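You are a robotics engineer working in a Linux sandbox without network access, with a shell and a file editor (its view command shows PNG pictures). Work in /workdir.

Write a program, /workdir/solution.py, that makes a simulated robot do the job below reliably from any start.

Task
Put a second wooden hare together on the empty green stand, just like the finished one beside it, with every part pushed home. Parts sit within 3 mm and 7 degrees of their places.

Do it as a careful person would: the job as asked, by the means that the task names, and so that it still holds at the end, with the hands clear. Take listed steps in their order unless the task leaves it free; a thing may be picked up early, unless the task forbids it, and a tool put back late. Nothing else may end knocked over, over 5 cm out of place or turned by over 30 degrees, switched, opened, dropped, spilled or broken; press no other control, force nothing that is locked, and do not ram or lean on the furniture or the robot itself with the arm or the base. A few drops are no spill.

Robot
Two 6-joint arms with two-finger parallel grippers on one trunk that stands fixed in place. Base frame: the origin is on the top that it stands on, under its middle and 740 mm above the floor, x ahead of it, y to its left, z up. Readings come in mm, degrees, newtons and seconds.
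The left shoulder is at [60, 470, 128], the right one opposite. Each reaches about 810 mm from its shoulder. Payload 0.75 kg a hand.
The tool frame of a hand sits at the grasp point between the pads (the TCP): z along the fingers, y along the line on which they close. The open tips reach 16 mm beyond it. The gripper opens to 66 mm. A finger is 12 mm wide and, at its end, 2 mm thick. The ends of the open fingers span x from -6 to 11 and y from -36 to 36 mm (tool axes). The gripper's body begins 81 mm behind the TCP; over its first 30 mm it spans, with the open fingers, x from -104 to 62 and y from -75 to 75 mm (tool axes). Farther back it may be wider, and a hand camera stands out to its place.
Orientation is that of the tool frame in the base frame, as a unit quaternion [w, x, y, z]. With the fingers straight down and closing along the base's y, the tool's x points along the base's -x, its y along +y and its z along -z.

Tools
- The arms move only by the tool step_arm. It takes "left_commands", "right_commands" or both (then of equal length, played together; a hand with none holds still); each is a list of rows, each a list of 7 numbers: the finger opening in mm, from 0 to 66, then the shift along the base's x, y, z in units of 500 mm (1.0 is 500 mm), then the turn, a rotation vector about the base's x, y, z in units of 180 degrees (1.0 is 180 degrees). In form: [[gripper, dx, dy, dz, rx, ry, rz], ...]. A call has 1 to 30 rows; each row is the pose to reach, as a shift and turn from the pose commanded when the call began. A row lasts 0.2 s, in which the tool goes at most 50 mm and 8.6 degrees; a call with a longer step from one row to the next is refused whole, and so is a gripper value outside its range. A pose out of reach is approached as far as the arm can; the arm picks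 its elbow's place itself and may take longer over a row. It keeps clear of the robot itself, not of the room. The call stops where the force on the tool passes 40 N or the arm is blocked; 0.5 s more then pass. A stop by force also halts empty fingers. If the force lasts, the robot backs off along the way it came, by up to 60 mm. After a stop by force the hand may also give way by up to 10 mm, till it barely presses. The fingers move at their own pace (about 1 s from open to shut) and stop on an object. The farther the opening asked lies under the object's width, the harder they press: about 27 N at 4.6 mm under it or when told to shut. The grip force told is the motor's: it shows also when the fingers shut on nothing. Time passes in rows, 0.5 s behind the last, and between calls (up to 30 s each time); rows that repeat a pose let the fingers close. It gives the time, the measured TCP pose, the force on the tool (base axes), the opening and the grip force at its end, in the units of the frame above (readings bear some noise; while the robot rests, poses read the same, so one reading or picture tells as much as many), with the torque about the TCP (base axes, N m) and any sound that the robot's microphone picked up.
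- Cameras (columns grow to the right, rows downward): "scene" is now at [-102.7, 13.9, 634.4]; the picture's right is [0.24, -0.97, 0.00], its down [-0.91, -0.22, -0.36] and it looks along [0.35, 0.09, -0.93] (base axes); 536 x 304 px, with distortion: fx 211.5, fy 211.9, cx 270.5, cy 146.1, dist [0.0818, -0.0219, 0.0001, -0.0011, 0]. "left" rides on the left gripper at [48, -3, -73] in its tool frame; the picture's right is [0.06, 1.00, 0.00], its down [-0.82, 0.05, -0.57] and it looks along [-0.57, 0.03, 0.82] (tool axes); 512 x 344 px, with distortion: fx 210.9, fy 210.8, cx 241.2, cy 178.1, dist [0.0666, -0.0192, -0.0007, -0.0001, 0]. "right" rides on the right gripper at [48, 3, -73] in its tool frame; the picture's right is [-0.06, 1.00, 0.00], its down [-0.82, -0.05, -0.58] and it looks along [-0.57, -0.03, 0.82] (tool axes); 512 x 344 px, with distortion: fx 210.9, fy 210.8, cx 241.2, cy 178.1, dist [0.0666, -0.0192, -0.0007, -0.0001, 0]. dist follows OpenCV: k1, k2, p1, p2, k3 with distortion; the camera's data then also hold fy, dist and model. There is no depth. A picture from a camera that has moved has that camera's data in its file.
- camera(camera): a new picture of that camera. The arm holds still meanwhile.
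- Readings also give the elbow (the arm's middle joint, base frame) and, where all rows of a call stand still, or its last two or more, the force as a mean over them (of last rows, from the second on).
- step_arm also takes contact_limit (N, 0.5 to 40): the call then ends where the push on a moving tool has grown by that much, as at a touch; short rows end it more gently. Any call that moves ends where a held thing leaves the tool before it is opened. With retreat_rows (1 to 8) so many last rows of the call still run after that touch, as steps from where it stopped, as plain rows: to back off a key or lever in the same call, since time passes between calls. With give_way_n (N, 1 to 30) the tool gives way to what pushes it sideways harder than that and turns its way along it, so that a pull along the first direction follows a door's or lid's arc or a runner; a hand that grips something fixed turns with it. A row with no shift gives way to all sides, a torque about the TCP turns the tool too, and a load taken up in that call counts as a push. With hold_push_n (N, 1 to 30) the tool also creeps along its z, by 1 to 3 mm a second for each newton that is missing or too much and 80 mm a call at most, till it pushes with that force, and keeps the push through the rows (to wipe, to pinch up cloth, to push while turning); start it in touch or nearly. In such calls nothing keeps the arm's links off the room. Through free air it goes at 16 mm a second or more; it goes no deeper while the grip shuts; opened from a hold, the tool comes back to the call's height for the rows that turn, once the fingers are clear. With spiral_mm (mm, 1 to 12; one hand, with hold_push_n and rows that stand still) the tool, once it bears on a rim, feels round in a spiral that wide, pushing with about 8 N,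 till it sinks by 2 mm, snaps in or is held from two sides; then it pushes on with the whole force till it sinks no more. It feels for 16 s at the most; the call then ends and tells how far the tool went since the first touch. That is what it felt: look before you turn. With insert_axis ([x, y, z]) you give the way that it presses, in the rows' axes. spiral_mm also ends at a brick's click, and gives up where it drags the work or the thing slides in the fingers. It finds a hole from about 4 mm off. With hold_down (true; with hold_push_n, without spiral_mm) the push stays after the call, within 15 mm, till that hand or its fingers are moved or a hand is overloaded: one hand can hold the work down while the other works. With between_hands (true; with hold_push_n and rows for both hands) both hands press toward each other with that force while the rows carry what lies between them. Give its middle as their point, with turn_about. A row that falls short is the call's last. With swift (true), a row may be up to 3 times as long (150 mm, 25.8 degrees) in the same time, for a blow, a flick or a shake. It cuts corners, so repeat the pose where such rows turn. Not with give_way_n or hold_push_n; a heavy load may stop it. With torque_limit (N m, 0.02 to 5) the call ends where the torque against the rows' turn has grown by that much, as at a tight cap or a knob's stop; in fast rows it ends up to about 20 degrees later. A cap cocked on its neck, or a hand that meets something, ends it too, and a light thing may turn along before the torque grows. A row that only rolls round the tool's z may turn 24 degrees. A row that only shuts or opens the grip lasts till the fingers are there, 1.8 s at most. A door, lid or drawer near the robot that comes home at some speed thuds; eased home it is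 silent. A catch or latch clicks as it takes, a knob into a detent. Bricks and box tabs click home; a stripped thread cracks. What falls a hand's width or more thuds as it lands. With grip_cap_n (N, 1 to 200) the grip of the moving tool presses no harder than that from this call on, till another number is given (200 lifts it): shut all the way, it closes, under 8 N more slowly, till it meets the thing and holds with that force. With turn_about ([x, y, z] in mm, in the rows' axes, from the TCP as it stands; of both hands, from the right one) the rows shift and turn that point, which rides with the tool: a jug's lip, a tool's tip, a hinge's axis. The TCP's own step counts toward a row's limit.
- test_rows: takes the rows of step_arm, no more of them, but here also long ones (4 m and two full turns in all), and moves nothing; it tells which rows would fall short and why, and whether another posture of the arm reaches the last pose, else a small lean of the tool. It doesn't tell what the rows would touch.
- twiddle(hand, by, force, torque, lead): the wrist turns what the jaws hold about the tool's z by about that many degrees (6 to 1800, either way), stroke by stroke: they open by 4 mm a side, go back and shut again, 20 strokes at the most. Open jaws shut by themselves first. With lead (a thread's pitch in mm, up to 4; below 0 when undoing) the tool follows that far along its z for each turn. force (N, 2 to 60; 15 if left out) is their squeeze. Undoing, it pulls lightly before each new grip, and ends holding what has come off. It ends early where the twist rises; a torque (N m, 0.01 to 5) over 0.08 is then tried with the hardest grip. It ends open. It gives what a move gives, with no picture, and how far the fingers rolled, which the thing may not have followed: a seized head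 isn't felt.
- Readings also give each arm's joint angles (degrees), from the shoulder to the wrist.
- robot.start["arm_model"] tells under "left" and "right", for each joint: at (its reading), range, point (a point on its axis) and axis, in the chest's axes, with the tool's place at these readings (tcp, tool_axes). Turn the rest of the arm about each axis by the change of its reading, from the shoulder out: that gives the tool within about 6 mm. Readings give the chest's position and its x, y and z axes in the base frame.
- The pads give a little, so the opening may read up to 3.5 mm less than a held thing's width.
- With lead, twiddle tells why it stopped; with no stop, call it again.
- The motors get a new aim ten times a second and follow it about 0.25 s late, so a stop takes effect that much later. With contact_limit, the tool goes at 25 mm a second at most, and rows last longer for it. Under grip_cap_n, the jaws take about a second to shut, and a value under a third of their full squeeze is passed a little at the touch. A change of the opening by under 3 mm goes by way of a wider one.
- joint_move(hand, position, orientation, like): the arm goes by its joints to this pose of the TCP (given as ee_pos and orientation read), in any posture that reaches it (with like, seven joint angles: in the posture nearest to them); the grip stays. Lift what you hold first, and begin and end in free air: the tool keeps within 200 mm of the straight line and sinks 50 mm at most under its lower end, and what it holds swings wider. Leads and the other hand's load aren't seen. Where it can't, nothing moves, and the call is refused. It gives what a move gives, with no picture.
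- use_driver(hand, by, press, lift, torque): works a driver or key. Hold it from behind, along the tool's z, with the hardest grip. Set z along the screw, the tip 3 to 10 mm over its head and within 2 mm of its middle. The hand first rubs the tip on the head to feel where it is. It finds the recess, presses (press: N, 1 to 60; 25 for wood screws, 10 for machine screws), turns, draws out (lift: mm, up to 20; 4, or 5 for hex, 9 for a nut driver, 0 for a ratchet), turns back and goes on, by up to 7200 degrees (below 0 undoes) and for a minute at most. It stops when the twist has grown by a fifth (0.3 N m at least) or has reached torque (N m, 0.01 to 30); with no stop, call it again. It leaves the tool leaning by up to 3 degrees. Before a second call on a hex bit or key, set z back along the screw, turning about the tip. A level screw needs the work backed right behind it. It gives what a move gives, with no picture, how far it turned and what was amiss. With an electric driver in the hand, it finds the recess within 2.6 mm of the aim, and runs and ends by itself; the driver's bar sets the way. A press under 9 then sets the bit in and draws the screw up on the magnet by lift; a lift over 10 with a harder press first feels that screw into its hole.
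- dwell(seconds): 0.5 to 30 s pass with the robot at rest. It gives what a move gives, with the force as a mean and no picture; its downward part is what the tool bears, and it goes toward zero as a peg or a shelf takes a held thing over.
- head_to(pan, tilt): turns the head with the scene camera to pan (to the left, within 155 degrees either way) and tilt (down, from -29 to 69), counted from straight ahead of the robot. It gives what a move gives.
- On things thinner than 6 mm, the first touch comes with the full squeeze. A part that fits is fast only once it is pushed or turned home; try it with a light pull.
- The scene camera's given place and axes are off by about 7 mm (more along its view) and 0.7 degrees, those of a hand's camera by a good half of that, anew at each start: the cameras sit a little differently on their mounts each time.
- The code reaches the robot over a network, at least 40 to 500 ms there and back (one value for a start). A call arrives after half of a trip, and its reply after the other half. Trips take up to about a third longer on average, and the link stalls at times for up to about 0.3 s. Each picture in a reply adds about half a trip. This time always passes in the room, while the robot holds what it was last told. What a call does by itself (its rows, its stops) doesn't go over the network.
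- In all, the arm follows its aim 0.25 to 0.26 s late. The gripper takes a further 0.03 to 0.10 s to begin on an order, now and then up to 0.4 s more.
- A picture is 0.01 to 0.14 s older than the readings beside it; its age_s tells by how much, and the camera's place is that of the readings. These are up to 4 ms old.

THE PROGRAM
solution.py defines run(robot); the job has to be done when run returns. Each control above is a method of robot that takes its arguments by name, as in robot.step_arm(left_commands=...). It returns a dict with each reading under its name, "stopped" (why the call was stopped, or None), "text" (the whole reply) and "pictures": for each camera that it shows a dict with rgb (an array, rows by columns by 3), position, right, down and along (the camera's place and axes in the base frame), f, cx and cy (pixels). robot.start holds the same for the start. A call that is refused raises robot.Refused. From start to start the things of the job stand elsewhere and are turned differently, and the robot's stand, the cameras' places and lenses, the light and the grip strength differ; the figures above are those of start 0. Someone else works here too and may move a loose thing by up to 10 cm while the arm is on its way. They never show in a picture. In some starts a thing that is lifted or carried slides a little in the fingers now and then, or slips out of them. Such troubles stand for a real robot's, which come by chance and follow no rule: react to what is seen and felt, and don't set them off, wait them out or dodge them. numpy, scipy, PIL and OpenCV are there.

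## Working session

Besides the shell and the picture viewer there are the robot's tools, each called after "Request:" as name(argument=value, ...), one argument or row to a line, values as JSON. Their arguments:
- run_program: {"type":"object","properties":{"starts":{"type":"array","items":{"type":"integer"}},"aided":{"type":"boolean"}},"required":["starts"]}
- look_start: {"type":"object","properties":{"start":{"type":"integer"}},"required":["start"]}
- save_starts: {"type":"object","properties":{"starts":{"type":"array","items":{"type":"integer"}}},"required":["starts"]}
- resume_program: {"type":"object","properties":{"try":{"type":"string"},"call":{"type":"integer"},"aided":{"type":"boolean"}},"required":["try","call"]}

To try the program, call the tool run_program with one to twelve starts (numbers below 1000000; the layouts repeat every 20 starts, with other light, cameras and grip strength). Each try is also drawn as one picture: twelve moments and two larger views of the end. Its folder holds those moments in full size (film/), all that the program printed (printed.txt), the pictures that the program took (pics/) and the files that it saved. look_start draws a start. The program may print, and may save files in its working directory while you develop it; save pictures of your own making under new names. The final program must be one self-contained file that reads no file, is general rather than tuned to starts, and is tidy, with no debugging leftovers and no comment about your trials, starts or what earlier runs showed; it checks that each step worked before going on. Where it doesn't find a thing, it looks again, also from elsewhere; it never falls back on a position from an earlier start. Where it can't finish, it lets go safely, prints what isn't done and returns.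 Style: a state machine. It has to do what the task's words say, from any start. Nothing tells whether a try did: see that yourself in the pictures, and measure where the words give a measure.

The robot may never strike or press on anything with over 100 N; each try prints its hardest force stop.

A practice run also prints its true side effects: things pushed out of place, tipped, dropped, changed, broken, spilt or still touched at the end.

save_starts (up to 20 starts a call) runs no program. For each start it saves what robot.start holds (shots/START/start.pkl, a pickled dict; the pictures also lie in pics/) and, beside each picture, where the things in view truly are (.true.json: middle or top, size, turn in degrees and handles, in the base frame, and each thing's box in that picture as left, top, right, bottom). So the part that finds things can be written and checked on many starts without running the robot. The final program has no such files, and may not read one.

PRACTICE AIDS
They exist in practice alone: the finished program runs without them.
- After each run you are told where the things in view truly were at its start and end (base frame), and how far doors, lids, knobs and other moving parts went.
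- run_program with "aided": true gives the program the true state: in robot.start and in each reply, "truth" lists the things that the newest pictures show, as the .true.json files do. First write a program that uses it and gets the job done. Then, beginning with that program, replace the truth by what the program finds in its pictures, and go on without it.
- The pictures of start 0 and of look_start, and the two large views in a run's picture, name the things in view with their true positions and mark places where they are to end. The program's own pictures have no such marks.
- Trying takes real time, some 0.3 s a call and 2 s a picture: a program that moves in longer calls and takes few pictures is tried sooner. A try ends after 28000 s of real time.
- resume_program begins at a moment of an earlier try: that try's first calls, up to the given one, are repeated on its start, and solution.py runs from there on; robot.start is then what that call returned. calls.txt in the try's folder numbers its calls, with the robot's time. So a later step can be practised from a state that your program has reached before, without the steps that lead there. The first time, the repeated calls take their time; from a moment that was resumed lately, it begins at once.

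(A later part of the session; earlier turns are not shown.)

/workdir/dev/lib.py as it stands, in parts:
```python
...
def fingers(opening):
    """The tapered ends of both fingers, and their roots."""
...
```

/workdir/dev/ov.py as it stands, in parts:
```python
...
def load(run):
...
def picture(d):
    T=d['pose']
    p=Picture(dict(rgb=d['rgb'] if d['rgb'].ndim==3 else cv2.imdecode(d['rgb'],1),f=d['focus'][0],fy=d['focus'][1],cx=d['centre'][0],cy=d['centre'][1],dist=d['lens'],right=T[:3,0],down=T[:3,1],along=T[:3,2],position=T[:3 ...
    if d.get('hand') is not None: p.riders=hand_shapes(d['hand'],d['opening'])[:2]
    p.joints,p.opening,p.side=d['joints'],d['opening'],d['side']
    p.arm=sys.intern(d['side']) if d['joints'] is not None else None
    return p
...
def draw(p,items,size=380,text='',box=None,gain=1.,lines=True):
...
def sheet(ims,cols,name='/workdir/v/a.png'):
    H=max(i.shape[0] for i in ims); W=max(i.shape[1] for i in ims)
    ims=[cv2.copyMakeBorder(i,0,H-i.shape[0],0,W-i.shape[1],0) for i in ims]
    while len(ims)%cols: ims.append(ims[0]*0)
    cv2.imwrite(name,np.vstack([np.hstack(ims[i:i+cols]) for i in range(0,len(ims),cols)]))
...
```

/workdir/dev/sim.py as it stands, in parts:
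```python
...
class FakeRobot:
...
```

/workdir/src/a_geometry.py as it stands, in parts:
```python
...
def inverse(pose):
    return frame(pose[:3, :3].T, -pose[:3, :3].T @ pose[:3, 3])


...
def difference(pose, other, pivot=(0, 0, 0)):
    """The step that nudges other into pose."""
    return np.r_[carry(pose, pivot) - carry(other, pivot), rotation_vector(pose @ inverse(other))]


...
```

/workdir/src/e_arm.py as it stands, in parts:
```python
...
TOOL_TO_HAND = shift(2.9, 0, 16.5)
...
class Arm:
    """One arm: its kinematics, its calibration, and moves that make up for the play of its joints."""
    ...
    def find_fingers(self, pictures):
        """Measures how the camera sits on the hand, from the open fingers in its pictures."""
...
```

```bash
cd /workdir; cat src/f_*.py src/g_*.py
```

```text
# ---------------------------------------------------------------- the room and the planning

Plan = namedtuple("Plan", "cost arm grasp opening target")
TABLE = Shape([(box(-900, 900, -1200, 1200, -50, 0), OAK)])
TABLE.skin = np.zeros((0, 3))
APPROACH = 45.0
LOOKOUTS = (45, 0), (60, 10), (45, 40), (60, 50), (75, 40), (60, 110), (80, 120)


class Part:
    """A loose part: where it lies, or how it sits in a hand."""

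    def __init__(self, kind, pose):
        self.kind, self.pose, self.in_hand = kind, pose, None

    @property
    def middle(self):
        return carry(self.pose, self.kind.shape.middle)


class Room:
    """What is known to stand where, and the plans that keep clear of it."""

    def __init__(self, arms):
        self.arms = arms
        self.stand = self.board = self.model = None
        self.loose, self.fitted = [], []
        self.hare = STAND

    def add_to_hare(self, kind, seat):
        self.fitted.append((kind, seat))
        self.hare = joined([(STAND, np.eye(4))] + [(kind.shape, seat) for kind, seat in self.fitted])

    def floor(self):
        return [(TABLE, np.eye(4))] + [(BOARD, self.board)] * (self.board is not None)

    def things(self, without=None):
        standing = [(self.hare, self.stand), (FINISHED_HARE, self.model)]
        standing += [(part.kind.shape, part.pose) for part in self.loose if part is not without and part.in_hand is None]
        return [thing for thing in standing if thing[1] is not None]

    def other(self, arm):
        return self.arms[self.arms[0] is arm]

    def fixtures(self):
        return [(TRUNK, np.eye(4))] + [(ARM_BASE, shift(*arm.shoulder[:2])) for arm in self.arms]

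    def obstacles(self, arm, without=None):
        """All that an arm must keep clear of while the other one rests."""
        other = self.other(arm)
        return self.floor() + self.things(without) + self.fixtures() + other.shapes(other.rest, MAX_OPENING)

    def support(self, points):
        """Height of the table or the board under each point."""
        on_board = (np.abs(carry(inverse(self.board), points)[..., :2]) < BOARD.high[:2]).all(-1)
        return on_board * BOARD_TOP

    def posture_cost(self, arm, hands):
        """What it costs to bring the hand to these poses; inf where it cannot."""
        postures = [arm.joints_for(hand) for hand in hands]
        slack = min(arm.slack(joints) for joints in postures)
        if slack < 3 or np.ptp(postures, axis=0).max() > 90:
            return np.inf
        return max(0, 1 - slack / 20) * 2

    def tightness(self, arm, hand, opening, obstacles):
        """What it costs to have the hand come to a pose along its fingers, between these things."""
        floor = clearance(hand_shapes(hand, opening), obstacles[:2], 2)
        gap = 8.0
        for back in (0, 15, APPROACH):
            shapes = hand_shapes(hand @ shift(z=-back), opening)
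            gap = min(gap, clearance(shapes[:1], obstacles[2:], 8), clearance(shapes[1:], obstacles, 14) - 6)
        return np.inf if min(gap, floor) < -2 else (1 - gap / 8) ** 2 * 4 + max(0, 1 - floor) * 4

    def picking(self, arm, part, pose, grasp):
        """Cost and finger opening for taking up a part from a pose."""
        hand = pose @ grasp.hand
        cost = self.posture_cost(arm, [hand, hand @ shift(z=-APPROACH), shift(z=30) @ hand])
        if np.isinf(cost):
            return cost, 0
        obstacles = self.obstacles(arm, part)
        best = np.inf, 0
        for spare, extra in ((18, 0), (11, 0.6), (7, 1.5)):
            if best[0] > extra:
                opening = min(grasp.width + spare, MAX_OPENING)
                best = min(best, (self.tightness(arm, hand, opening, obstacles) + extra, opening))
        return cost + best[0], best[1]

    def fitting(self, arm, part, target, grasp):
        """Cost of bringing a part to its seat with this grasp."""
        kind, hand = part.kind, target @ grasp.hand
        hover = shift(*(-(kind.travel + 15) * self.way(kind, target))) @ hand
        cost = self.posture_cost(arm, [hand, hover, hand @ shift(z=-APPROACH)])
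        if np.isinf(cost):
            return cost
        obstacles = self.obstacles(arm, part)
        others = [thing for thing in obstacles if thing[0] is not self.hare]
        floor = clearance(hand_shapes(hand, grasp.width + 5), [(self.hare, self.stand)], 2)
        return cost + self.tightness(arm, hand, grasp.width + 5, others) + (np.inf if floor < -1 else max(0, 1 - floor) * 3)

    def way(self, kind, target):
        """The direction in which a part goes into its seat."""
        return -Z if kind.way[2] else target[:3, :3] @ kind.way

    def targets(self, kind):
        """The free seats of a kind of part, each with the poses that fill it."""
        taken = [id(seat) for _, seat in self.fitted]
        return [seat @ twin for seat in kind.seats if id(seat) not in taken for twin in kind.symmetries]

    def direct_plan(self, part, pose, limit=np.inf):
        """The best way to take a part from a pose straight to a free seat, or None."""
        options = []
        for arm in self.arms:
            for grasp in part.kind.grasps:
                hand = pose @ grasp.hand
                pick = self.posture_cost(arm, [hand]) if hand[2, 2] < -0.3 else np.inf
                for target in self.targets(part.kind) if np.isfinite(pick) else ():
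                    put = self.posture_cost(arm, [self.stand @ target @ grasp.hand])
                    options.append(Plan(grasp.cost + pick + put, arm, grasp, 0, target))
        best = None
        for option in sorted(options, key=lambda plan: plan.cost):
            if option.cost >= limit:
                break
            cost, opening = self.picking(option.arm, part, pose, option.grasp)
            cost += option.grasp.cost
            if cost < limit:
                cost += self.fitting(option.arm, part, self.stand @ option.target, option.grasp)
            if cost < limit:
                best, limit = option._replace(cost=cost, opening=opening), cost
        return best

    def route(self, arm, goal, margin=15.0):
        """Postures that lead to the goal clear of everything, or None."""
        def raised(joints, height):
            hand = arm.hand_at(joints)
            inward = unit(np.r_[(arm.shoulder - hand[:3, 3])[:2], 0])
            for pull in range(0, 200, 20):
                lifted = arm.joints_for(shift(*(height * Z + pull * inward)) @ hand)
                if lifted[2] > 30:
                    lifted[5] = joints[5] if abs(lifted[5] - joints[5]) > 90 else lifted[5]
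                    return lifted.clip(JOINT_RANGE[:, 0] + 3, JOINT_RANGE[:, 1] - 3)
            return joints

        def clear(a, b):
            sweep = np.abs(b - a) @ [9, 8, 7, 4, 4, 2]
            for share in np.random.default_rng(0).permutation(np.linspace(0, 1, int(sweep / 20) + 2)):
                shapes = arm.shapes(a + (b - a) * share)
                need = min(margin, *(gap + norm(difference(shapes[0][1], hand)[:3]) / 8 for hand, gap in ends))
                if clearance(shapes, obstacles, need) < need:
                    return False
            return True

        obstacles = self.floor() + self.things() + self.fixtures() + self.other(arm).shapes()
        ends = [(arm.hand_at(joints), clearance(arm.shapes(joints), obstacles) - 2) for joints in (arm.joints, goal)]
        if clear(arm.joints, goal):
            return [goal]
        heights = (0, 40, 80, 130, 190, 250)
        ups = {h: raised(arm.joints, h) if h else arm.joints for h in heights}
        downs = {h: raised(goal, h) if h else goal for h in heights}
        can_rise = lru_cache(None)(lambda h: not h or clear(arm.joints, ups[h]))
        can_sink = lru_cache(None)(lambda h: not h or clear(downs[h], goal))
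        for up, down in sorted(((a, b) for a in heights for b in heights), key=sum)[1:]:
            if can_rise(up) and can_sink(down) and clear(ups[up], downs[down]):
                return [ups[up]] * (up > 0) + [downs[down]] * (down > 0) + [goal]
        return None

    def go(self, arm, goal, margin):
        route = self.route(arm, goal, margin) if arm.slack(goal) > 0 else None
        if route is None:
            raise Blocked("no clear way")
        stopped = arm.follow(route)
        if stopped:
            raise Blocked(stopped)

    def park(self, arm):
        if np.abs(arm.joints - arm.rest).max() > 4:
            self.go(arm, arm.rest, 30)

    def travel(self, arm, hand, margin=15.0):
        self.park(self.other(arm))
        self.go(arm, arm.joints_for(hand), margin)

    def hidden(self, point, eye, without=None):
        """Whether something stands between an eye and a point."""
        for shape, pose in self.things(without) + self.fixtures():
            back = inverse(pose)
            if any(entry(piece, carry(back, eye), carry(back, [point]))[0] < 0.9 for piece in shape.pieces):
                return True
        return False

    def lookouts(self, point, earlier=(), without=None, distance=140):
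        """Arms and hand poses for a close look at a point: first those that add most to earlier pictures."""
        options = []
        for arm, azimuth, (elevation, extra) in product(self.arms, range(0, 360, 30), LOOKOUTS):
            hand = arm.viewpoint(point, azimuth, elevation, distance + extra)
            joints, eye = arm.joints_for(hand), carry(hand, inverse(arm.camera_to_hand)[:3, 3])
            if arm.load is None and arm.slack(joints) > 5:
                apart = min([angle_between(eye - point, picture.pose[:3, 3] - point) for picture in earlier] + [70])
                cost = extra / 30 + abs(elevation - 45) / 25 - apart / 12 + np.abs(joints - arm.joints).max() / 120
                options.append((cost, arm, hand, joints, eye))
        for _, arm, hand, joints, eye in sorted(options, key=lambda option: option[0]):
            clear = clearance(arm.shapes(joints, MAX_OPENING), self.obstacles(arm), 22) >= 22
            if clear and not self.hidden(point, eye, without):
                yield arm, hand
# ---------------------------------------------------------------- finding things

ON_TABLE = (20, 20, 1, 0.3, 0.3, 20)
# Views of the stand for the right arm, mirrored for the left: shift of the aim, azimuth, elevation, distance.
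SURVEY = (((0, 0), 60, 65, 270), ((0, 0), 10, 60, 230), ((20, -130), 0, 75, 290), ((0, -120), 90, 65, 280),
          ((0, 0), 90, 88, 240), ((0, 0), 130, 50, 250), ((40, -40), 185, 65, 260), ((30, -130), 180, 80, 280))


class Finder:
    """Takes the pictures and keeps the room's knowledge up to date."""

    def __init__(self, robot, room):
        self.robot, self.room = robot, room

    def overview(self, pan=0):
        """A picture from the head, with both arms out of the way."""
        for arm in self.room.arms:
            self.room.park(arm)
        self.robot.head_to(pan=pan, tilt=68)
        picture = Picture(self.robot.camera(camera="scene")["pictures"]["scene"])
        picture.riders = [shape for arm in self.room.arms for shape in arm.shapes()] + self.room.fixtures()
        return picture

    def find_stands(self, picture):
        """Finds the empty stand and the finished hare roughly. Returns whether it did."""
        count, labels, stats, centres = cv2.connectedComponentsWithStats(np.uint8(picture.paints[GREEN] > 0.5))
        places = [picture.on_level(centres[k], STAND_TOP) for k in range(1, count) if stats[k, cv2.CC_STAT_AREA] > 60]
        places = [place for place in places if norm(place) < 800]
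        found = []
        for shape, reach in ((STAND, 20), (FINISHED_HARE, 60)):
            poses = [shift(*place[:2]) @ spin for place in places for spin in spins(24)]
            ranked = sorted((slide([picture], shape, pose, grid(reach, 4), band=6) for pose in poses),
                            key=lambda result: -result[0])
            if not ranked or ranked[0][0] < 0:
                return False
            found.append(best_fit([picture], shape, [pose for _, pose in ranked[:4]],
                                  stiffness((9, 9, 6, 0.7, 0.7, 9)), reaches=(3, 2, 1.5)).pose)
            places = [place for place in places if norm((place - found[0][:3, 3])[:2]) > 70]
        self.room.stand, self.room.model = map(levelled, found)
        self.room.board = self.room.stand @ shift(5)
        return True

    def calibrate(self):
        """Looks at the stand from many sides with each hand. Returns the pictures, or None if it saw too little."""
        room, sightings, taken = self.room, [], []
        first_guess = room.stand
        for arm in room.arms:
            arm.find_fingers([arm.look()])
            own = []
            for (dx, dy), azimuth, elevation, distance in SURVEY:
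                target = room.stand[:3, 3] + [dx, dy * arm.sign, 10]
                try:
                    room.travel(arm, arm.viewpoint(target, azimuth * arm.sign, elevation, distance), 35)
                except Blocked:
                    continue
                picture, others = arm.look(), [(FINISHED_HARE, room.model)]
                own.append(picture)
                pose = slide([picture], STAND, room.stand, grid(60, 4), others, 7)[1]
                found = fit([picture], STAND, pose, stiffness((15, 15, 15, 4, 4, 4)), others, (10, 7, 5, 3, 2, 1.5, 1.5))
                if found.score > 0.35 and found.count > 80:
                    scatter = 2 * np.linalg.inv(found.information + stiffness([50] * 6)) + np.diag([0.3] * 3 + [0.15] * 3) ** 2
                    sightings.append((arm, picture.joints, inverse(picture.pose) @ found.pose,
                                      np.linalg.cholesky(np.linalg.inv(scatter)).T))
                    room.stand = calibrate(room.arms, sightings, first_guess)
            if sum(sighting[0] is arm for sighting in sightings) < 4:
                return None
            arm.find_fingers(own)
            room.stand = calibrate(room.arms, sightings, first_guess)
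            taken += [(arm, picture) for picture in own]
        pictures = [arm.place(picture) for arm, picture in taken]
        correction = room.stand @ inverse(first_guess)
        room.model = self.measure(pictures, FINISHED_HARE, correction @ room.model).pose
        room.board = self.measure(pictures, BOARD, correction @ room.board).pose
        return pictures

    def measure(self, pictures, shape, pose, reach=24):
        """Fits one of the big things that stand level on the table."""
        others = [thing for thing in self.room.things() if thing[0] is not shape]
        pose = slide(pictures, shape, pose, grid(reach, 3), others, 4)[1]
        found = fit(pictures, shape, pose, stiffness(ON_TABLE), others, (8, 5, 3, 2, 1.5))
        return found._replace(pose=levelled(found.pose))

    def look_at(self, point, earlier=(), without=None, distance=140):
        """A close picture of a point from a side that adds to the earlier ones, or None."""
        for arm, hand in islice(self.room.lookouts(point, earlier, without, distance), 5):
            try:
                arm.grip = MAX_OPENING
                self.room.travel(arm, hand, 20)
                return arm.look()
            except Blocked:
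                continue
        return None
```

```bash
cd /workdir/dev; cat hooks.py x2.py ov.py build.py t4.py id1.py show.py sim.py
```

```text
# ================= dev hooks
import pickle, time, traceback
np.set_printoptions(suppress=True,linewidth=220,precision=2)
LOG=open('log.txt','w'); SAVED=[]; NCALL=[0]; FITS=[]; EXTRA={}; T0=time.process_time()
def log(*a): print(f'[{NCALL[0]}]',*a,file=LOG,flush=True)
def pstr(T): return f'{np.round(T[:3,3],1)} h{heading(T):.1f} t{angle_between(T[:3,2],Z):.1f}'
class Spy:
    def __init__(s,robot): s._r=robot; s.start=robot.start; s.Refused=robot.Refused; s.truth=None; s.camera_name='start'
    def __getattr__(s,name):
        def f(**k):
            r=getattr(s._r,name)(**k); NCALL[0]+=1
            if r.get('stopped'): log('   STOPPED',r['stopped'])
            if any(w in r.get('text','') for w in ('sound','click','thud','heard')): log('   SOUND',r['text'][-120:].replace('\n','|'))
            if name=='camera': s.truth=r.get('truth'); s.camera_name=k['camera']
            return r
        return f
_init=Picture.__init__
def init(self,data,*a,**k):
    _init(self,data,*a,**k); self.index=len(SAVED); self.side=SPY[0].camera_name
    SAVED.append(dict(rgb=cv2.imencode('.png',data['rgb'])[1],focus=self.focus,centre=self.centre,lens=self.lens,joints=None,opening=None,side=self.side,call=NCALL[0],pose=self.pose,truth=SPY[0].truth,hand=None))
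Picture.__init__=init
_place=Arm.place
def place(self,p):
    _place(self,p); SAVED[p.index].update(joints=p.joints,opening=p.opening,pose=p.pose,hand=p.riders[0][1]); return p
Arm.place=place
SPY=[]
NAMES={'hare feet':FEET,'hare body':BODY,'hare arm':ARM,'bow collar':COLLAR,'hare head':HEAD,'hare ear':EAR,'peg egg':EGG}
def dump(room):
    pickle.dump(dict(pics=SAVED,fits=FITS,cal={a.side:(a.offsets,a.mount,a.camera_to_hand) for a in room.arms},board=room.board,stand=room.stand,model=room.model,**EXTRA),open('dump.pkl','wb'))
    log('cpu',time.process_time()-T0)
def run(robot):
    robot=Spy(robot); SPY.append(robot)
    room=Room([Arm(robot,'left'),Arm(robot,'right')]); finder=Finder(robot,room)
    try:
        p=finder.overview(); log('stands',finder.find_stands(p),pstr(room.stand))
        T={(t['name'],tuple(t['centre'])):t for t in robot.start['truth']+robot.truth}; EXTRA['truth']=list(T.values())
        pics=finder.calibrate(); EXTRA['survey']=[q.index for q in pics]; EXTRA['overview']=p.index
        log('stand',pstr(room.stand),'model',pstr(room.model),'board',pstr(room.board),[t['centre'] for t in T.values() if t['name']=='hare stand'])
        for t in T.values():
            if t['name'] in NAMES:
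                k=NAMES[t['name']]; room.loose.append(Part(k,shift(*t['centre'])@turn(Z,t['yaw']-90)@shift(*-k.shape.middle)))
        EXTRA['close']=[]
        for part in sorted(room.loose,key=lambda p:p.middle[1]):
            seen=[]
            for k in range(3):
                q=finder.look_at(part.middle,seen,part)
                if q: seen.append(q)
            EXTRA['close'].append((part.kind.name,part.middle,[q.index for q in seen])); log(part.kind.name,part.middle,[(q.side,q.index) for q in seen])
    except Exception: log(traceback.format_exc()); print(traceback.format_exc()[-300:])
    finally: dump(room)
from lib import *
import pickle,sys,glob
np.set_printoptions(suppress=True,linewidth=200,precision=2)
BYNAME={k.name:k for k in KINDS}
def load(run):
    D=pickle.load(open(glob.glob(f'/workdir/runs/{run}/dump.pkl')[0],'rb'))
    if 'tint' not in D['pics'][-1]:
      for side in ('left','right','scene'):
        mine=[d for d in D['pics'][2:22] if d['side']==side]
        t=board_tint([picture(d) for d in mine[-5:]],D['board']) if mine else BOARD_TINT
        for d in D['pics']:
            if d['side']==side: d['tint']=t
    return D
def picture(d):
    T=d['pose']
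    p=Picture(dict(rgb=d['rgb'] if d['rgb'].ndim==3 else cv2.imdecode(d['rgb'],1),f=d['focus'][0],fy=d['focus'][1],cx=d['centre'][0],cy=d['centre'][1],dist=d['lens'],right=T[:3,0],down=T[:3,1],along=T[:3,2],position=T[:3,3]),d.get('tint',BOARD_TINT))
    if d.get('hand') is not None: p.riders=hand_shapes(d['hand'],d['opening'])[:2]
    p.joints,p.opening,p.side=d['joints'],d['opening'],d['side']
    p.arm=sys.intern(d['side']) if d['joints'] is not None else None
    return p
def shape_of(name):
    if name in BYNAME: return BYNAME[name].shape
    if name=='stand': return STAND
    order=[(k,s) for k in KINDS for s in k.seats]
    return joined([(STAND,np.eye(4))]+[(k.shape,s) for k,s in order[:int(name)]])
def draw(p,items,size=380,text='',box=None,gain=1.,lines=True):
    O=[outline(p,s,T,items,1.5) for s,T in items]
    if box is None:
        uv=p.pixels(carry(items[0][1],items[0][0].points)); c=(uv.min(0)+uv.max(0))/2; h=min((uv.max(0)-uv.min(0)).max()/2+12,170); box=(c[0]-h,c[1]-h,c[0]+h,c[1]+h)
    sc=size/(box[2]-box[0]); A=np.array([[-sc,0,box[2]*sc],[0,-sc,box[3]*sc]])
    im=cv2.warpAffine(np.clip(p.image[:,:,::-1]*gain,0,255).astype(np.uint8),A,(size,int(round(sc*(box[3]-box[1])))),flags=cv2.INTER_CUBIC)
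    if lines:
      for o,col in zip(O,[(255,255,0)]+[(0,255,255)]*30):
        for u in o.pixels@A[:,:2].T+A[:,2]: cv2.circle(im,(int(u[0]*8),int(u[1]*8)),5,col,-1,cv2.LINE_AA,3)
    cv2.putText(im,text,(3,14),0,.45,(0,255,0),1); return im
def sheet(ims,cols,name='/workdir/v/a.png'):
    H=max(i.shape[0] for i in ims); W=max(i.shape[1] for i in ims)
    ims=[cv2.copyMakeBorder(i,0,H-i.shape[0],0,W-i.shape[1],0) for i in ims]
    while len(ims)%cols: ims.append(ims[0]*0)
    cv2.imwrite(name,np.vstack([np.hstack(ims[i:i+cols]) for i in range(0,len(ims),cols)]))
if __name__=='__main__':
    ims=[]; full=False
    for a in sys.argv[2:]:
        if '_' in a: D=load(a); continue
        full=a.endswith('f'); bare=a.endswith('b'); i=int(a.rstrip('fb')); p=picture(D['pics'][i])
        F={}
        for f in D['fits']:
            if f['pics'] and f['pics'][-1]==i and f['pose'] is not None: F[f['tag']+f['name']]=f
        F=list(F.values())[::-1]
        items=[(shape_of(f['name']),f['pose']) for f in F]
        ims.append(draw(p,items,512 if full or not F else 380,f'{i} '+' '.join(f"{f['name']} {f['score']:.2f}" for f in F),(0,0,512,344) if full or not F else None,lines=not bare))
    sheet(ims,int(sys.argv[1]))
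import glob,sys
src=''.join(open(f).read().rstrip()+'\n\n\n' for f in sorted(glob.glob('/workdir/src/[a-z]_*.py')))
open('/workdir/dev/lib.py','w').write(src.rstrip()+'\n')
if len(sys.argv)>1:
    extra=''.join(open('/workdir/dev/'+f).read()+'\n\n' for f in sys.argv[1:] if f!='final')
    open('/workdir/solution.py','w').write((src+extra).rstrip()+'\n')
from ov import *
from sim import FakeRobot
from id1 import RUNS
for run in RUNS:
    D=load(run)
    for k,side in enumerate(('left','right')):
        a=Arm(FakeRobot(0),side); P=[picture(D['pics'][i]) for i in D['survey'] if D['pics'][i]['side']==side]
        out=[]
        for S in (P,P[:4],P[4:],P[:1],P[5:6]):
            a.find_fingers(S); out.append(difference(a.camera_to_hand,D['cal'][side][2])[:3])
        print(run,side,*out)
from ov import *
from sim import NAMES
import time
from multiprocessing import Pool
def resting(shape,up):
    R=frame(Rotation.align_vectors([Z],[unit(np.array(up,float))])[0].as_matrix(),(0,0,0))
    return shift(*-carry(R,shape.middle)[:2],-carry(R,shape.points)[:,2].min())@R
def ring(n,z,span=360): return [(np.cos(a),np.sin(a),z) for a in np.radians(np.arange(n)*span/n)]
UPS={'feet':[Z],'collar':[Z],'body':[Z]+ring(8,0),'head':[Z,-Z]+ring(6,0),'arm':[Z,X,-X,-Y,(0,1,.45)],'ear':[Z,X,-X],'egg':[Z]+ring(3,0,90)}
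def identify(pics,kind,point,board,reach=10):
    sh=kind.shape; local=carry(inverse(board),point); gap=np.abs(local[:2])-BOARD.high[:2]; k=gap.argmax()
    rim=abs(gap[k])<35; out=board[:3,k]*np.sign(local[k])
    leans=[turn(np.cross(Z,out),a) for a in ((0,10,22) if rim else (0,))]
    H=[]
    for i,up in enumerate(UPS[kind.name]):
        for lean in leans if i==0 else leans[:1]:
            for spin in spins(18):
                T=shift(*point[:2])@lean@spin@resting(sh,up); P=carry(T,sh.skin)
                sup=(np.abs(carry(inverse(board),P)[:,:2])<BOARD.high[:2]).all(1)*6.
                T=shift(z=(sup-P[:,2]).max()+(2 if kind is EAR and i==0 else 0))@T
                H.append(slide(pics,sh,T,grid(reach,2)))
    H.sort(key=lambda h:-h[0])
    prior=stiffness((6,6,2,8,8,12))
    F=[fit(pics,sh,T,prior,(),(5,3,2,1.5)) for _,T in H[:8]]
    b=max(F,key=evidence)
    return fit(pics,sh,b.pose,prior,(),(2.5,1.5,1.5))
def job(run):
    D=load(run); out=[]
    for name,mid,idx in D['close']:
        pics=[picture(D['pics'][i]) for i in idx]; t=time.time()
        mid=mid+np.r_[(D['stand'][:2,3]-STANDS[int(run.split('start')[1])%20]),0]
        f=identify(pics,BYNAME[name],mid,D['board'])
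        out.append(dict(run=run,name=name,idx=idx,pose=f.pose,score=f.score,count=f.count,t=time.time()-t))
    return out
import sim
STANDS={n:np.array([t['centre'][:2] for t in sim.truth(n) if t['name']=='finished wooden hare'][0])-[0,262] for n in range(20)}
RUNS=[f.split('/')[-2] for f in sorted(glob.glob('/workdir/runs/01[45]*/dump.pkl'))]
if __name__=='__main__':
    with Pool(2) as P: R=sum(P.map(job,RUNS),[])
    pickle.dump(R,open('id1.pkl','wb'))
    for k in KINDS: print(k.name,np.array([r['score'] for r in R if r['name']==k.name]),np.mean([r['t'] for r in R if r['name']==k.name]).round(1))
from ov import *
R=pickle.load(open(sys.argv[1],'rb')); ims=[]; C={}
for r in R:
    if r['name'] in sys.argv[2].split(','):
        if r['run'] not in C: C={r['run']:load(r['run'])}
        D=C[r['run']]
        for i in r['idx'][:int(sys.argv[3])]: ims.append(draw(picture(D['pics'][i]),[(shape_of(r['name']),r['pose'])],int(sys.argv[4]),f"{r['run'][9:]} {r['score']:.2f}",lines=len(sys.argv)<6))
sheet(ims,1600//int(sys.argv[4]))
from lib import *
import pickle,json,time
np.set_printoptions(suppress=True,linewidth=200,precision=2)
class FakeRobot:
    def __init__(s,n): s.start=pickle.load(open(f'/workdir/shots/{n}/start.pkl','rb'))
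def truth(n):
    T={}
    for c in ('scene','left','right'):
        for t in json.load(open(f'/workdir/shots/{n}/pics/000_{c}.true.json'))['things']: T[(t['name'],tuple(t['centre']))]=t
    return list(T.values())
NAMES={'hare feet':FEET,'hare body':BODY,'hare arm':ARM,'bow collar':COLLAR,'hare head':HEAD,'hare ear':EAR,'peg egg':EGG}
def truth_pose(t):
    k=NAMES[t['name']]
    return shift(*t['centre'])@turn(Z,t['yaw']-90)@turn(Y,t['tilt'])@shift(*-k.shape.middle)
def make_room(n):
    r=FakeRobot(n); arms=[Arm(r,'left'),Arm(r,'right')]; room=Room(arms); T=truth(n)
    for t in T:
        if t['name']=='hare stand': room.stand=shift(*t['centre'][:2])
        if t['name'] in NAMES: room.loose.append(Part(NAMES[t['name']],truth_pose(t)))
    room.board=shift(5)@room.stand; room.model=shift(0,262)@room.stand
    for a in arms: a.joints=a.joints_for(shift(330,-a.sign*400,260)@DOWN)
    return room
```

```bash
cd /workdir/dev; cat x1.py; cat fit_hare.py | head -50; sed -n 1,200p trk.py | grep -n "def " 
```

```text
class Job:
    def __init__(self,robot):
        self.robot=robot; self.arms=[Arm(robot,'left'),Arm(robot,'right')]; self.room=Room(self.arms); self.survey=[]
    def park(self,arm):
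        self.room.travel(arm,shift(330,-arm.sign*430,250)@turn(Z,0)@DOWN)
    def calibrate(self):
        room=self.room; sightings=[]
        for arm in self.arms: self.park(arm)
        for arm in self.arms:
            first=arm.look(); arm.find_fingers([first]); pics=[first]
            for dx,dy,az,el,dist in ((20,-220,10,75,290),(0,-150,90,60,280),(0,0,60,50,250),(0,0,130,45,250),(40,-40,185,60,260),(30,-170,180,75,280),(0,0,90,85,240),(0,0,20,55,220)):
                target=carry(room.stand,[dx,dy*arm.sign,10])
                try: room.travel(arm,arm.viewpoint(target,az*arm.sign,el,dist),30)
                except Blocked as e: log('skip view',arm.side,az,el,e); continue
                p=arm.look(); pics.append(p)
                found=best_fit([p],STAND,scattered(room.stand,12),stiffness((15,15,15,4,4,4)),[(FINISHED_HARE,room.model)],(20,14,9,5,3,2,1.5))
                note_fit('cal',[p],'stand',found,room.stand)
                if found.score>.35 and found.count>60:
                    cov=np.linalg.inv(found.information+stiffness([50]*6))*2+np.diag([.3,.3,.3,.15,.15,.15])**2
                    sightings.append((arm,p.joints,inverse(p.pose)@found.pose,np.linalg.cholesky(np.linalg.inv(cov)).T))
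            arm.find_fingers(pics); self.survey+=[(arm,p) for p in pics]
            stand=calibrate(self.arms,sightings,room.stand)
            self.park(arm)
        log('stand',pstr(stand),'truth',pstr(room.stand))
        self.truth_to_world=stand@inverse(room.stand); room.stand=stand
        for arm in self.arms: log(arm.side,arm.offsets,difference(arm.mount,arm.nominal_mount),difference(arm.mount@arm.camera_to_hand,TOOL_TO_HAND))
        for a,j,s,w in sightings: log('  res',a.side,difference(a.camera_at(j)@s,stand,STAND.middle))
        for a,p in self.survey: SAVED[p.index]['pose']=a.place(p).pose; SAVED[p.index]['hand']=p.riders[0][1]
    def see_loose(self,part,pics,wide=False):
        room=self.room; sh=part.kind.shape; before=part.pose; others=room.things(part)
        flat=angle_between(part.pose[:3,2],Z)<1.5
        prior=stiffness((10,10,1,.7,.7,10) if flat else (10,10,4,10,10,10))
        if wide: found=best_fit(pics,sh,scattered(part.pose,5),prior,others,(9,6,4,2.5,1.5,1.5))
        else: found=fit(pics,sh,part.pose,prior,others,(4,2.5,1.5,1.5))
        note_fit('loose',pics,part.kind.name,found,before); part.pose=found.pose
        return found
    def see_held(self,arm,p,spread=(1,.4,1,1.5,4,1.5),reaches=(5,3,2,1.5,1.5)):
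        part=arm.load; hand=arm.hand; before=hand@part.in_hand
        found=fit([p],part.kind.shape,before,stiffness(spread,hand),self.room.things(part),reaches)
        note_fit('held',[p],part.kind.name,found,before); part.in_hand=inverse(hand)@found.pose; part.pose=found.pose
        return found
    def see_hare(self,arm,p,reaches=(6,4,2.5,1.5,1.5)):
        room=self.room; before=room.stand
        others=[t for t in room.things() if t[0] is not room.hare]+arm.shapes()[4:]
        expected=shift(*before[:2,3])@turn(Z,heading(before))
        found=fit([p],room.hare,before,stiffness((3,3,1,.3,.3,2)),others,reaches,expected)
        note_fit('hare',[p],str(len(room.fitted)),found,before); room.stand=found.pose
        return found
    def pick(self,part,plan):
        arm,room,grasp=plan.arm,self.room,plan.grasp
        arm.grip=plan.opening
        room.travel(arm,part.pose@grasp.hand@shift(z=-APPROACH))
        pics=[arm.look()]; found=self.see_loose(part,pics,True)
        if found.score<.15: log('NOT THERE'); return False
        arm.glide(part.pose@grasp.hand@shift(z=-18),20)
        pics.append(arm.look()); self.see_loose(part,pics)
        hand=part.pose@grasp.hand
        arm.settle(hand@shift(z=-18),spread=(1,1,3,1.5,1.5,1.5),axes=hand,tries=3)
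        arm.glide(hand,5,pace=10)
        e=arm.settle(hand,spread=(1,.8,.8,1.5,1.5,1.5),axes=hand,tries=4)
        log('at grasp',e,difference(arm.hand,hand))
        was=arm.hand; arm.set_grip(0); log('closed',arm.opening,'of',grasp.width,arm.reply[arm.side+'_gripper_force'],difference(arm.hand,hand))
        if abs(arm.opening-grasp.width)>5: log('BAD GRIP'); arm.set_grip(plan.opening); arm.glide(hand@shift(z=-APPROACH)); return False
        p=arm.look(); hand=arm.hand; arm.load=part; cands=[]
        for h in (hand,was):
            ih=inverse(h)@part.pose; ih[1,3]-=(ih@grasp.hand)[1,3]; cands.append(hand@ih)
        found=best_fit([p],part.kind.shape,cands,stiffness((2,1,1,3,3,4),hand),room.things(part),(8,5,3,2,1.5,1.5),1)
        note_fit('grip',[p],part.kind.name,found,part.pose); part.in_hand=inverse(hand)@found.pose
        log('   in hand vs plan',difference(part.in_hand,inverse(grasp.hand),part.kind.shape.middle))
        arm.glide(shift(z=30)@arm.hand,pace=15)
        self.see_held(arm,arm.look())
        return True
    def insert(self,part,plan):
        arm,room,kind=plan.arm,self.room,part.kind
        def goal(out):
            t=room.stand@plan.target
            return shift(*(-out*room.way(kind,t)))@t
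        def error(out):
            t=goal(out); return difference(arm.hand@part.in_hand,t,kind.joint)
        room.travel(arm,goal(kind.travel+15)@inverse(part.in_hand))
        way=room.way(kind,room.stand@plan.target); along=int(np.argmax(np.abs(way)))
        spread=np.array([.5,.5,.5,1,1,1.]); spread[along]=1
        def settle(out): return arm.settle(goal(out)@inverse(part.in_hand),carry(part.in_hand,kind.joint),spread)
        def see():
            p=arm.look(); self.see_hare(arm,p); self.see_held(arm,p)
        for attempt in range(4):
            see()
            arm.glide(goal(kind.travel+3)@inverse(part.in_hand),5,pace=10)
            for k in range(3):
                e=settle(kind.travel+2.5); see(); log('align',round(e,2),error(kind.travel+2.5))
                if np.abs(error(kind.travel+2.5)/spread).max()<1.3: break
            arm.glide(goal(kind.travel-5)@inverse(part.in_hand),2,pace=3,pressing=True,rest=2)
            log('probe',error(kind.travel),'F',arm.force); see(); log('   seen',error(kind.travel))
            if error(kind.travel)[:3]@way>2.2: break
            arm.glide(goal(kind.travel+5)@inverse(part.in_hand),5,pace=10)
        else:
            log('NO ENTRY'); return False
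        arm.glide(goal(-1)@inverse(part.in_hand),3,pace=5,pressing=True,rest=2)
        log('down',error(0),'F',arm.force); see(); log('   seen',error(0))
        def pull():
            ref=arm.hand
            arm.glide(shift(*(-way*5))@ref,2,pace=3,pressing=True,rest=2); log('PULL',error(0),'F',arm.force)
            p=arm.look(); others=[t for t in room.things() if t[0] is not room.hare]+arm.shapes()[4:]
            f=best_fit([p],room.hare,[room.stand,shift(*(-way*4))@room.stand],stiffness((4,4,4,2,2,2)),others,(8,5,3,2,1.5),1)
            note_fit('PULLED',[p],str(len(room.fitted)),f,room.stand)
            arm.glide(ref,2,pace=3,pressing=True,rest=2); see()
        if PULL: pull()
        ref=goal(0)@inverse(part.in_hand)
        for over in (5,12) if along==2 else (3,):
            arm.glide(shift(*(way*over))@ref,5,pace=5,pressing=True,rest=2)
            log('push',over,error(0),'F',arm.force,'lag',arm.lag)
        see(); log('   seen',error(0))
        if PULL and along==2: pull()
        arm.lag,lag=arm.lag.clip(-arm.play(),arm.play()),arm.lag
        arm.call([difference(arm.tool(arm.joints+arm.lag*.3),arm.tool(arm.joints+lag))]*2); arm.lag=arm.lag*.3
        log('relaxed',error(0),'F',arm.force)
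        arm.set_grip(arm.opening+9); arm.load=None
        seat=min(kind.seats,key=lambda s:norm(s[:3,3]-plan.target[:3,3]))
        arm.glide(arm.hand@shift(z=-APPROACH),pace=15)
        p=arm.look(); part.in_hand=None; part.pose=goal(0); self.see_hare(arm,p)
        found=fit([p],kind.shape,goal(0),stiffness((.5,.5,4,2,2,2) if along==2 else (.5,4,.5,2,2,2)),room.things(part))
        note_fit('check',[p],kind.name,found,goal(0))
        room.loose.remove(part); room.add_to_hare(kind,seat)
        return True
def squeeze(job,arm):
    room=job.room; arm.grip=66
    opts=[shift(-10,0,68)@turn(Z,a)@DOWN@turn(Y,l) for l in (-15,0) for a in (0,180)]
    h=min(opts,key=lambda h:room.posture_cost(arm,[room.stand@h,room.stand@h@shift(z=-45)]))
    room.travel(arm,room.stand@h@shift(z=-45)); job.see_hare(arm,arm.look())
    arm.glide(room.stand@h@shift(z=-18),10); job.see_hare(arm,arm.look())
    arm.settle(room.stand@h@shift(z=-18),spread=(2,.4,2,1,2,1.5)); arm.glide(room.stand@h,3,pace=5)
    log('SQUEEZE at',difference(arm.hand,room.stand@h),arm.force); job.see_hare(arm,arm.look())
    arm.set_grip(0,grip_cap_n=3); log('   light',arm.opening,arm.reply[arm.side+'_gripper_force'])
    for cap in (3,8,15,200):
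        arm.set_grip(0,grip_cap_n=cap); log('   cap',cap,arm.opening,arm.reply[arm.side+'_gripper_force'])
    job.see_hare(arm,arm.look())
    arm.set_grip(0,grip_cap_n=3); log('   light',arm.opening,arm.reply[arm.side+'_gripper_force'])
    arm.set_grip(66,grip_cap_n=200); arm.glide(arm.hand@shift(z=-45),5,pace=15)
    log('   truth',[(t['name'],t['centre']) for t in job.robot.camera(camera='scene')['truth']+job.robot.camera(camera=arm.side)['truth'] if t['name'] in('hare arm','hare stand')])
def run(robot):
    global PULL
    job=Job(robot); room=job.room
    PULL=[t for t in robot.start['truth'] if t['name']=='hare stand'][0]['centre'][0]<200
    try:
        for t in robot.start['truth']:
            if t['name']=='hare stand': room.stand=shift(*t['centre'][:2])
            if t['name'] in NAMES: room.loose.append(Part(NAMES[t['name']],truth_pose(t)))
        room.board=shift(5)@room.stand; room.model=shift(0,262)@room.stand
        job.calibrate(); M=job.truth_to_world
        room.board,room.model=M@room.board,M@room.model
        for p in room.loose: p.pose=M@p.pose
        last=None
        for kind in KINDS:
            for part in [p for p in room.loose if p.kind is kind]:
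                for attempt in range(2):
                    if last: job.park(last)
                    plan=room.direct_plan(part,part.pose)
                    if not plan: log('== no plan',kind.name); break
                    last=plan.arm
                    log('==',kind.name,plan.arm.side,round(plan.cost,1),'open',plan.opening,pstr(part.pose),'t',plan.arm.reply['time'])
                    if job.pick(part,plan): break
                    seen=[t for t in robot.camera(camera=plan.arm.side)['truth']+robot.camera(camera='scene')['truth'] if NAMES.get(t['name']) is kind]
                    if seen: part.pose=M@truth_pose(min(seen,key=lambda t:norm(t['centre']-part.middle)))
                if not plan or not plan.arm.load:
                    if kind in (FEET,BODY,COLLAR,HEAD): return
                    continue
                if not job.insert(part,plan): return
            if kind is ARM: squeeze(job,last)
        job.park(last)
    except Exception: log(traceback.format_exc()); print(traceback.format_exc()[-300:])
    finally: dump(job)
from models0 import *
from base import Rz,Ry,Rx
import pickle
D=pickle.load(open('par0.pkl','rb'))
def ear(p,planes=True):
    pr=[(0,p['w0']),(p['z1'],p['w1']),(p['z2'],p['w2']),(p['L']-2,p['w3']),(p['L'],.8)]
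    o=np.array([[s*w,z] for z,w in pr for s in (1,-1)])
    q=[(p['p0'],p['q0']),(p['p1'],p['q1']),(p['p2'],p['q2']),(p['p3'],p['q3'])]
    m=np.array([[p['t']/2+.2,w,z] for z,w in q]+[[p['t']/2+.2,-w,z] for z,w in q[::-1]])
    return Shape([(prism(o,-p['t']/2,p['t']/2)[:,[2,0,1]],BROWN)],[(m,np.array([1.,0,0]),PINK,0)],planes)
EAR=dict(w0=6,z1=22,w1=8,z2=32,w2=7.3,L=53,w3=2,t=6,p0=7,q0=2,p1=26,q1=4.5,p2=33,q2=3.8,p3=45,q3=1)
par={}
for n,d in dict(S=D['STAND'],F=D['FEET'],B=D['BODY'],H=D['HEAD'],C=D['COLLAR'],A=D['ARM'],E=EGG,R=EAR).items():
    for k,v in d.items(): par[n+k]=float(v)
par.update(Szt=22,Fh=9,Ch=8,zf=22,zb=31,zc=99,zh=103,zr=137,yr=9.5,za=74,ya=22,ze=22,xe=20,ye=39,Bbz=20,Bbh=10,Bby=9,BH=64)
def sub(p,n): return {k[1:]:v for k,v in p.items() if k[0]==n}
def hare(p,planes=True):
    items=[(stand(sub(p,'S'),False),pose(),[0],[]),(feet(sub(p,'F'),False),pose(None,(-10,0,p['zf'])),[0,1,2],[]),(body(sub(p,'B'),False),pose(None,(-10,0,p['zb'])),[0,2],[3]),
      (collar(sub(p,'C'),False),pose(None,(-10,0,p['zc'])),[0,1,2],[]),(head(sub(p,'H'),False),pose(None,(-10,0,p['zh'])),range(6),[]),(egg(sub(p,'E'),False),pose(None,(p['xe'],p['ye'],p['ze'])),[0],[])]
    for s in (1,-1):
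        items+=[(ear(sub(p,'R'),False),pose(None,(-10,s*p['yr'],p['zr'])),[0],[0]),(arm(sub(p,'A'),False),pose(Rz(90-90*s),(-10,s*p['ya'],p['za'])),[0],[])]
    ps=[];ms=[]
    for sh,T,pi,mi in items:
        for k in mi:
            i,n,pa,own=sh.marks[k]; ms.append((apply(T,sh.V[i]),n@T[:3,:3].T,pa,len(ps)))
        for k in pi: ps.append((apply(T,sh.V[sh.pieces[k][0]]),sh.pieces[k][1]))
    return Shape(ps,ms,planes)
st,P=load('003'); P=P[-7:]
sh=hare(par); obs=[]
for p in P:
    T=inv(p.T)@pose(None,(190,282,0)); best=(None,-1)
    for d in ([0,0,0],[8,0,0],[-8,0,0],[0,8,0],[0,-8,0]):
        T1,s,f=fit(p,sh,pose(None,d)@T,reaches=(20,14,10,6,4,3,2),sd=(15,15,15,.08,.08,.08))
        if s>best[1]: best=(T1,s)
    obs.append([p,best[0],[]])
free=['zb','zc','zh','zr','yr','za','ya','xe','ye','Bbz','Bbh','Bby','Fh','Ch','EH']+['Er%d'%i for i in range(1,6)]+['R'+k for k in EAR if k not in ('z2','p2','w0')]+['Rw0','Az1','Art','Ach','Awb','At','Aw','Br0','Br1','Br5','Br6','Cb1','Cby','Cbo','Hr0','Hr4']
shapefit(hare,par,free,obs,iters=8,sd=1.5)
sheet([draw(p,[(hare(par),T)],size=640) for p,T,_ in [obs[i] for i in (1,2,3,4,5,6)]],3,'/workdir/v/a.png')
pickle.dump(par,open('par1.pkl','wb'))
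4:    def __init__(s,pieces,marks=(),planes=True):
10:def hits(planes,eye,P,shrink=0.):
15:def samples(pic,sh,T,others=(),gap=2.):
18:    def walk(loop,own,paint,outer,keep=None):
50:def sig(x): return 1/(1+np.exp(-np.clip(x,-30,30)))
51:def paints(pic):
58:def find_edges(pic,S,reach):
77:def jac_point(pic,T,S):
80:def jac(pic,T,S):
82:def fit(pic,sh,T,others=(),reaches=(12,8,5,3,2,2,1.5),sd=(10,10,10,.08,.08,.08),T0=None):
94:def draw(pic,items,box=None,sc=4,size=None):
104:def sheet(ims,cols,name):
109:def shapefit(make,par,free,obs,iters=6,sd=2.,reaches=(3,2,1.5),psd=(10,10,10,.08,.08,.08)):
128:def rrect(x0,x1,y0,y1,r,n=6):
133:def rect(x,y,a,b=None):
136:def at(xy,z): return np.c_[xy,np.full(len(xy),z)]
137:def prism(xy,z0,z1): return np.vstack([at(xy,z0),at(xy,z1)])
138:def peg(x,y,a,b,z0,z1,c,h):
140:def ring(r,n=32,ry=None):
142:def lathe(prof,n=32): return np.vstack([at(ring(r,n),z) for z,r in prof])
143:def ball(c,r,n=12):
146:def finger_mask(pic,S): pass
```

View /workdir/start0/pics/000_scene.png

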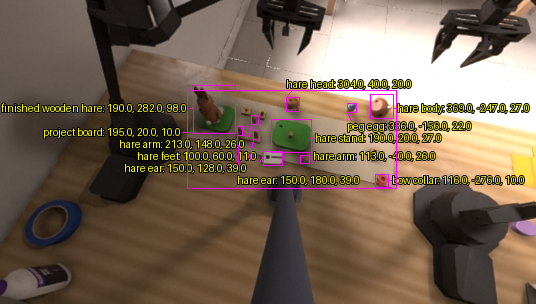

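```bash
cd /workdir/dev; export OMP_NUM_THREADS=1; python build.py; cat > t5.py <<'E'
from ov import *
from sim import FakeRobot
ims=[]
for run,side in (('014_start40','left'),('014_start40','right'),('015_start65','left'),('015_start61','left'),('015_start68','left'),('014_start50','left')):
    D=load(run)
    a=Arm(FakeRobot(0),side); P=[picture(D['pics'][i]) for i in D['survey'] if D['pics'][i]['side']==side]
    a.find_fingers(P)
    v=copy.copy(P[0]); v.pose=np.eye(4); v.riders=[]; v.image=np.mean([p.image for p in P],0)
    ends,roots=fingers(round(v.opening,1))
    ims.append(draw(v,[(ends,a.camera_to_hand),(fingers(round(v.opening,1)+.01)[0],D['cal'][side][2])],512,run+side,(0,0,512,344),gain=1.3))
    print(run,side,difference(a.camera_to_hand,D['cal'][side][2]), difference(D['cal'][side][2],inverse(a.nominal_mount)@TOOL_TO_HAND))
sheet(ims,3)
E
python t5.py
```

```text
014_start40 left [ 0.61  0.63 -1.91 -0.02  0.23  0.23] [-1.36 -1.86  4.44  0.07 -0.26 -0.44]
014_start40 right [ 0.24  2.61 -2.78  0.01  0.2   0.1 ] [-4.77 -0.84 -2.59 -0.06 -0.28 -0.19]
015_start65 left [-4.87 -3.03 13.34  0.09  0.38  0.12] [  1.97   2.68 -14.33  -0.01  -0.41  -0.19]
015_start61 left [-0.04 -0.09  0.29 -0.03  0.36  0.02] [ 3.73  3.96 -4.68  0.02 -0.35  0.04]
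015_start68 left [ 0.02  0.19 -0.18 -0.18  0.24  0.01] [-2.43 -2.24  3.71  0.32 -0.27  0.04]
014_start50 left [ 0.03 -0.03 -0.09  0.11  0.11  0.02] [-2.47 -0.37  0.79 -0.25 -0.12 -0.13]
```

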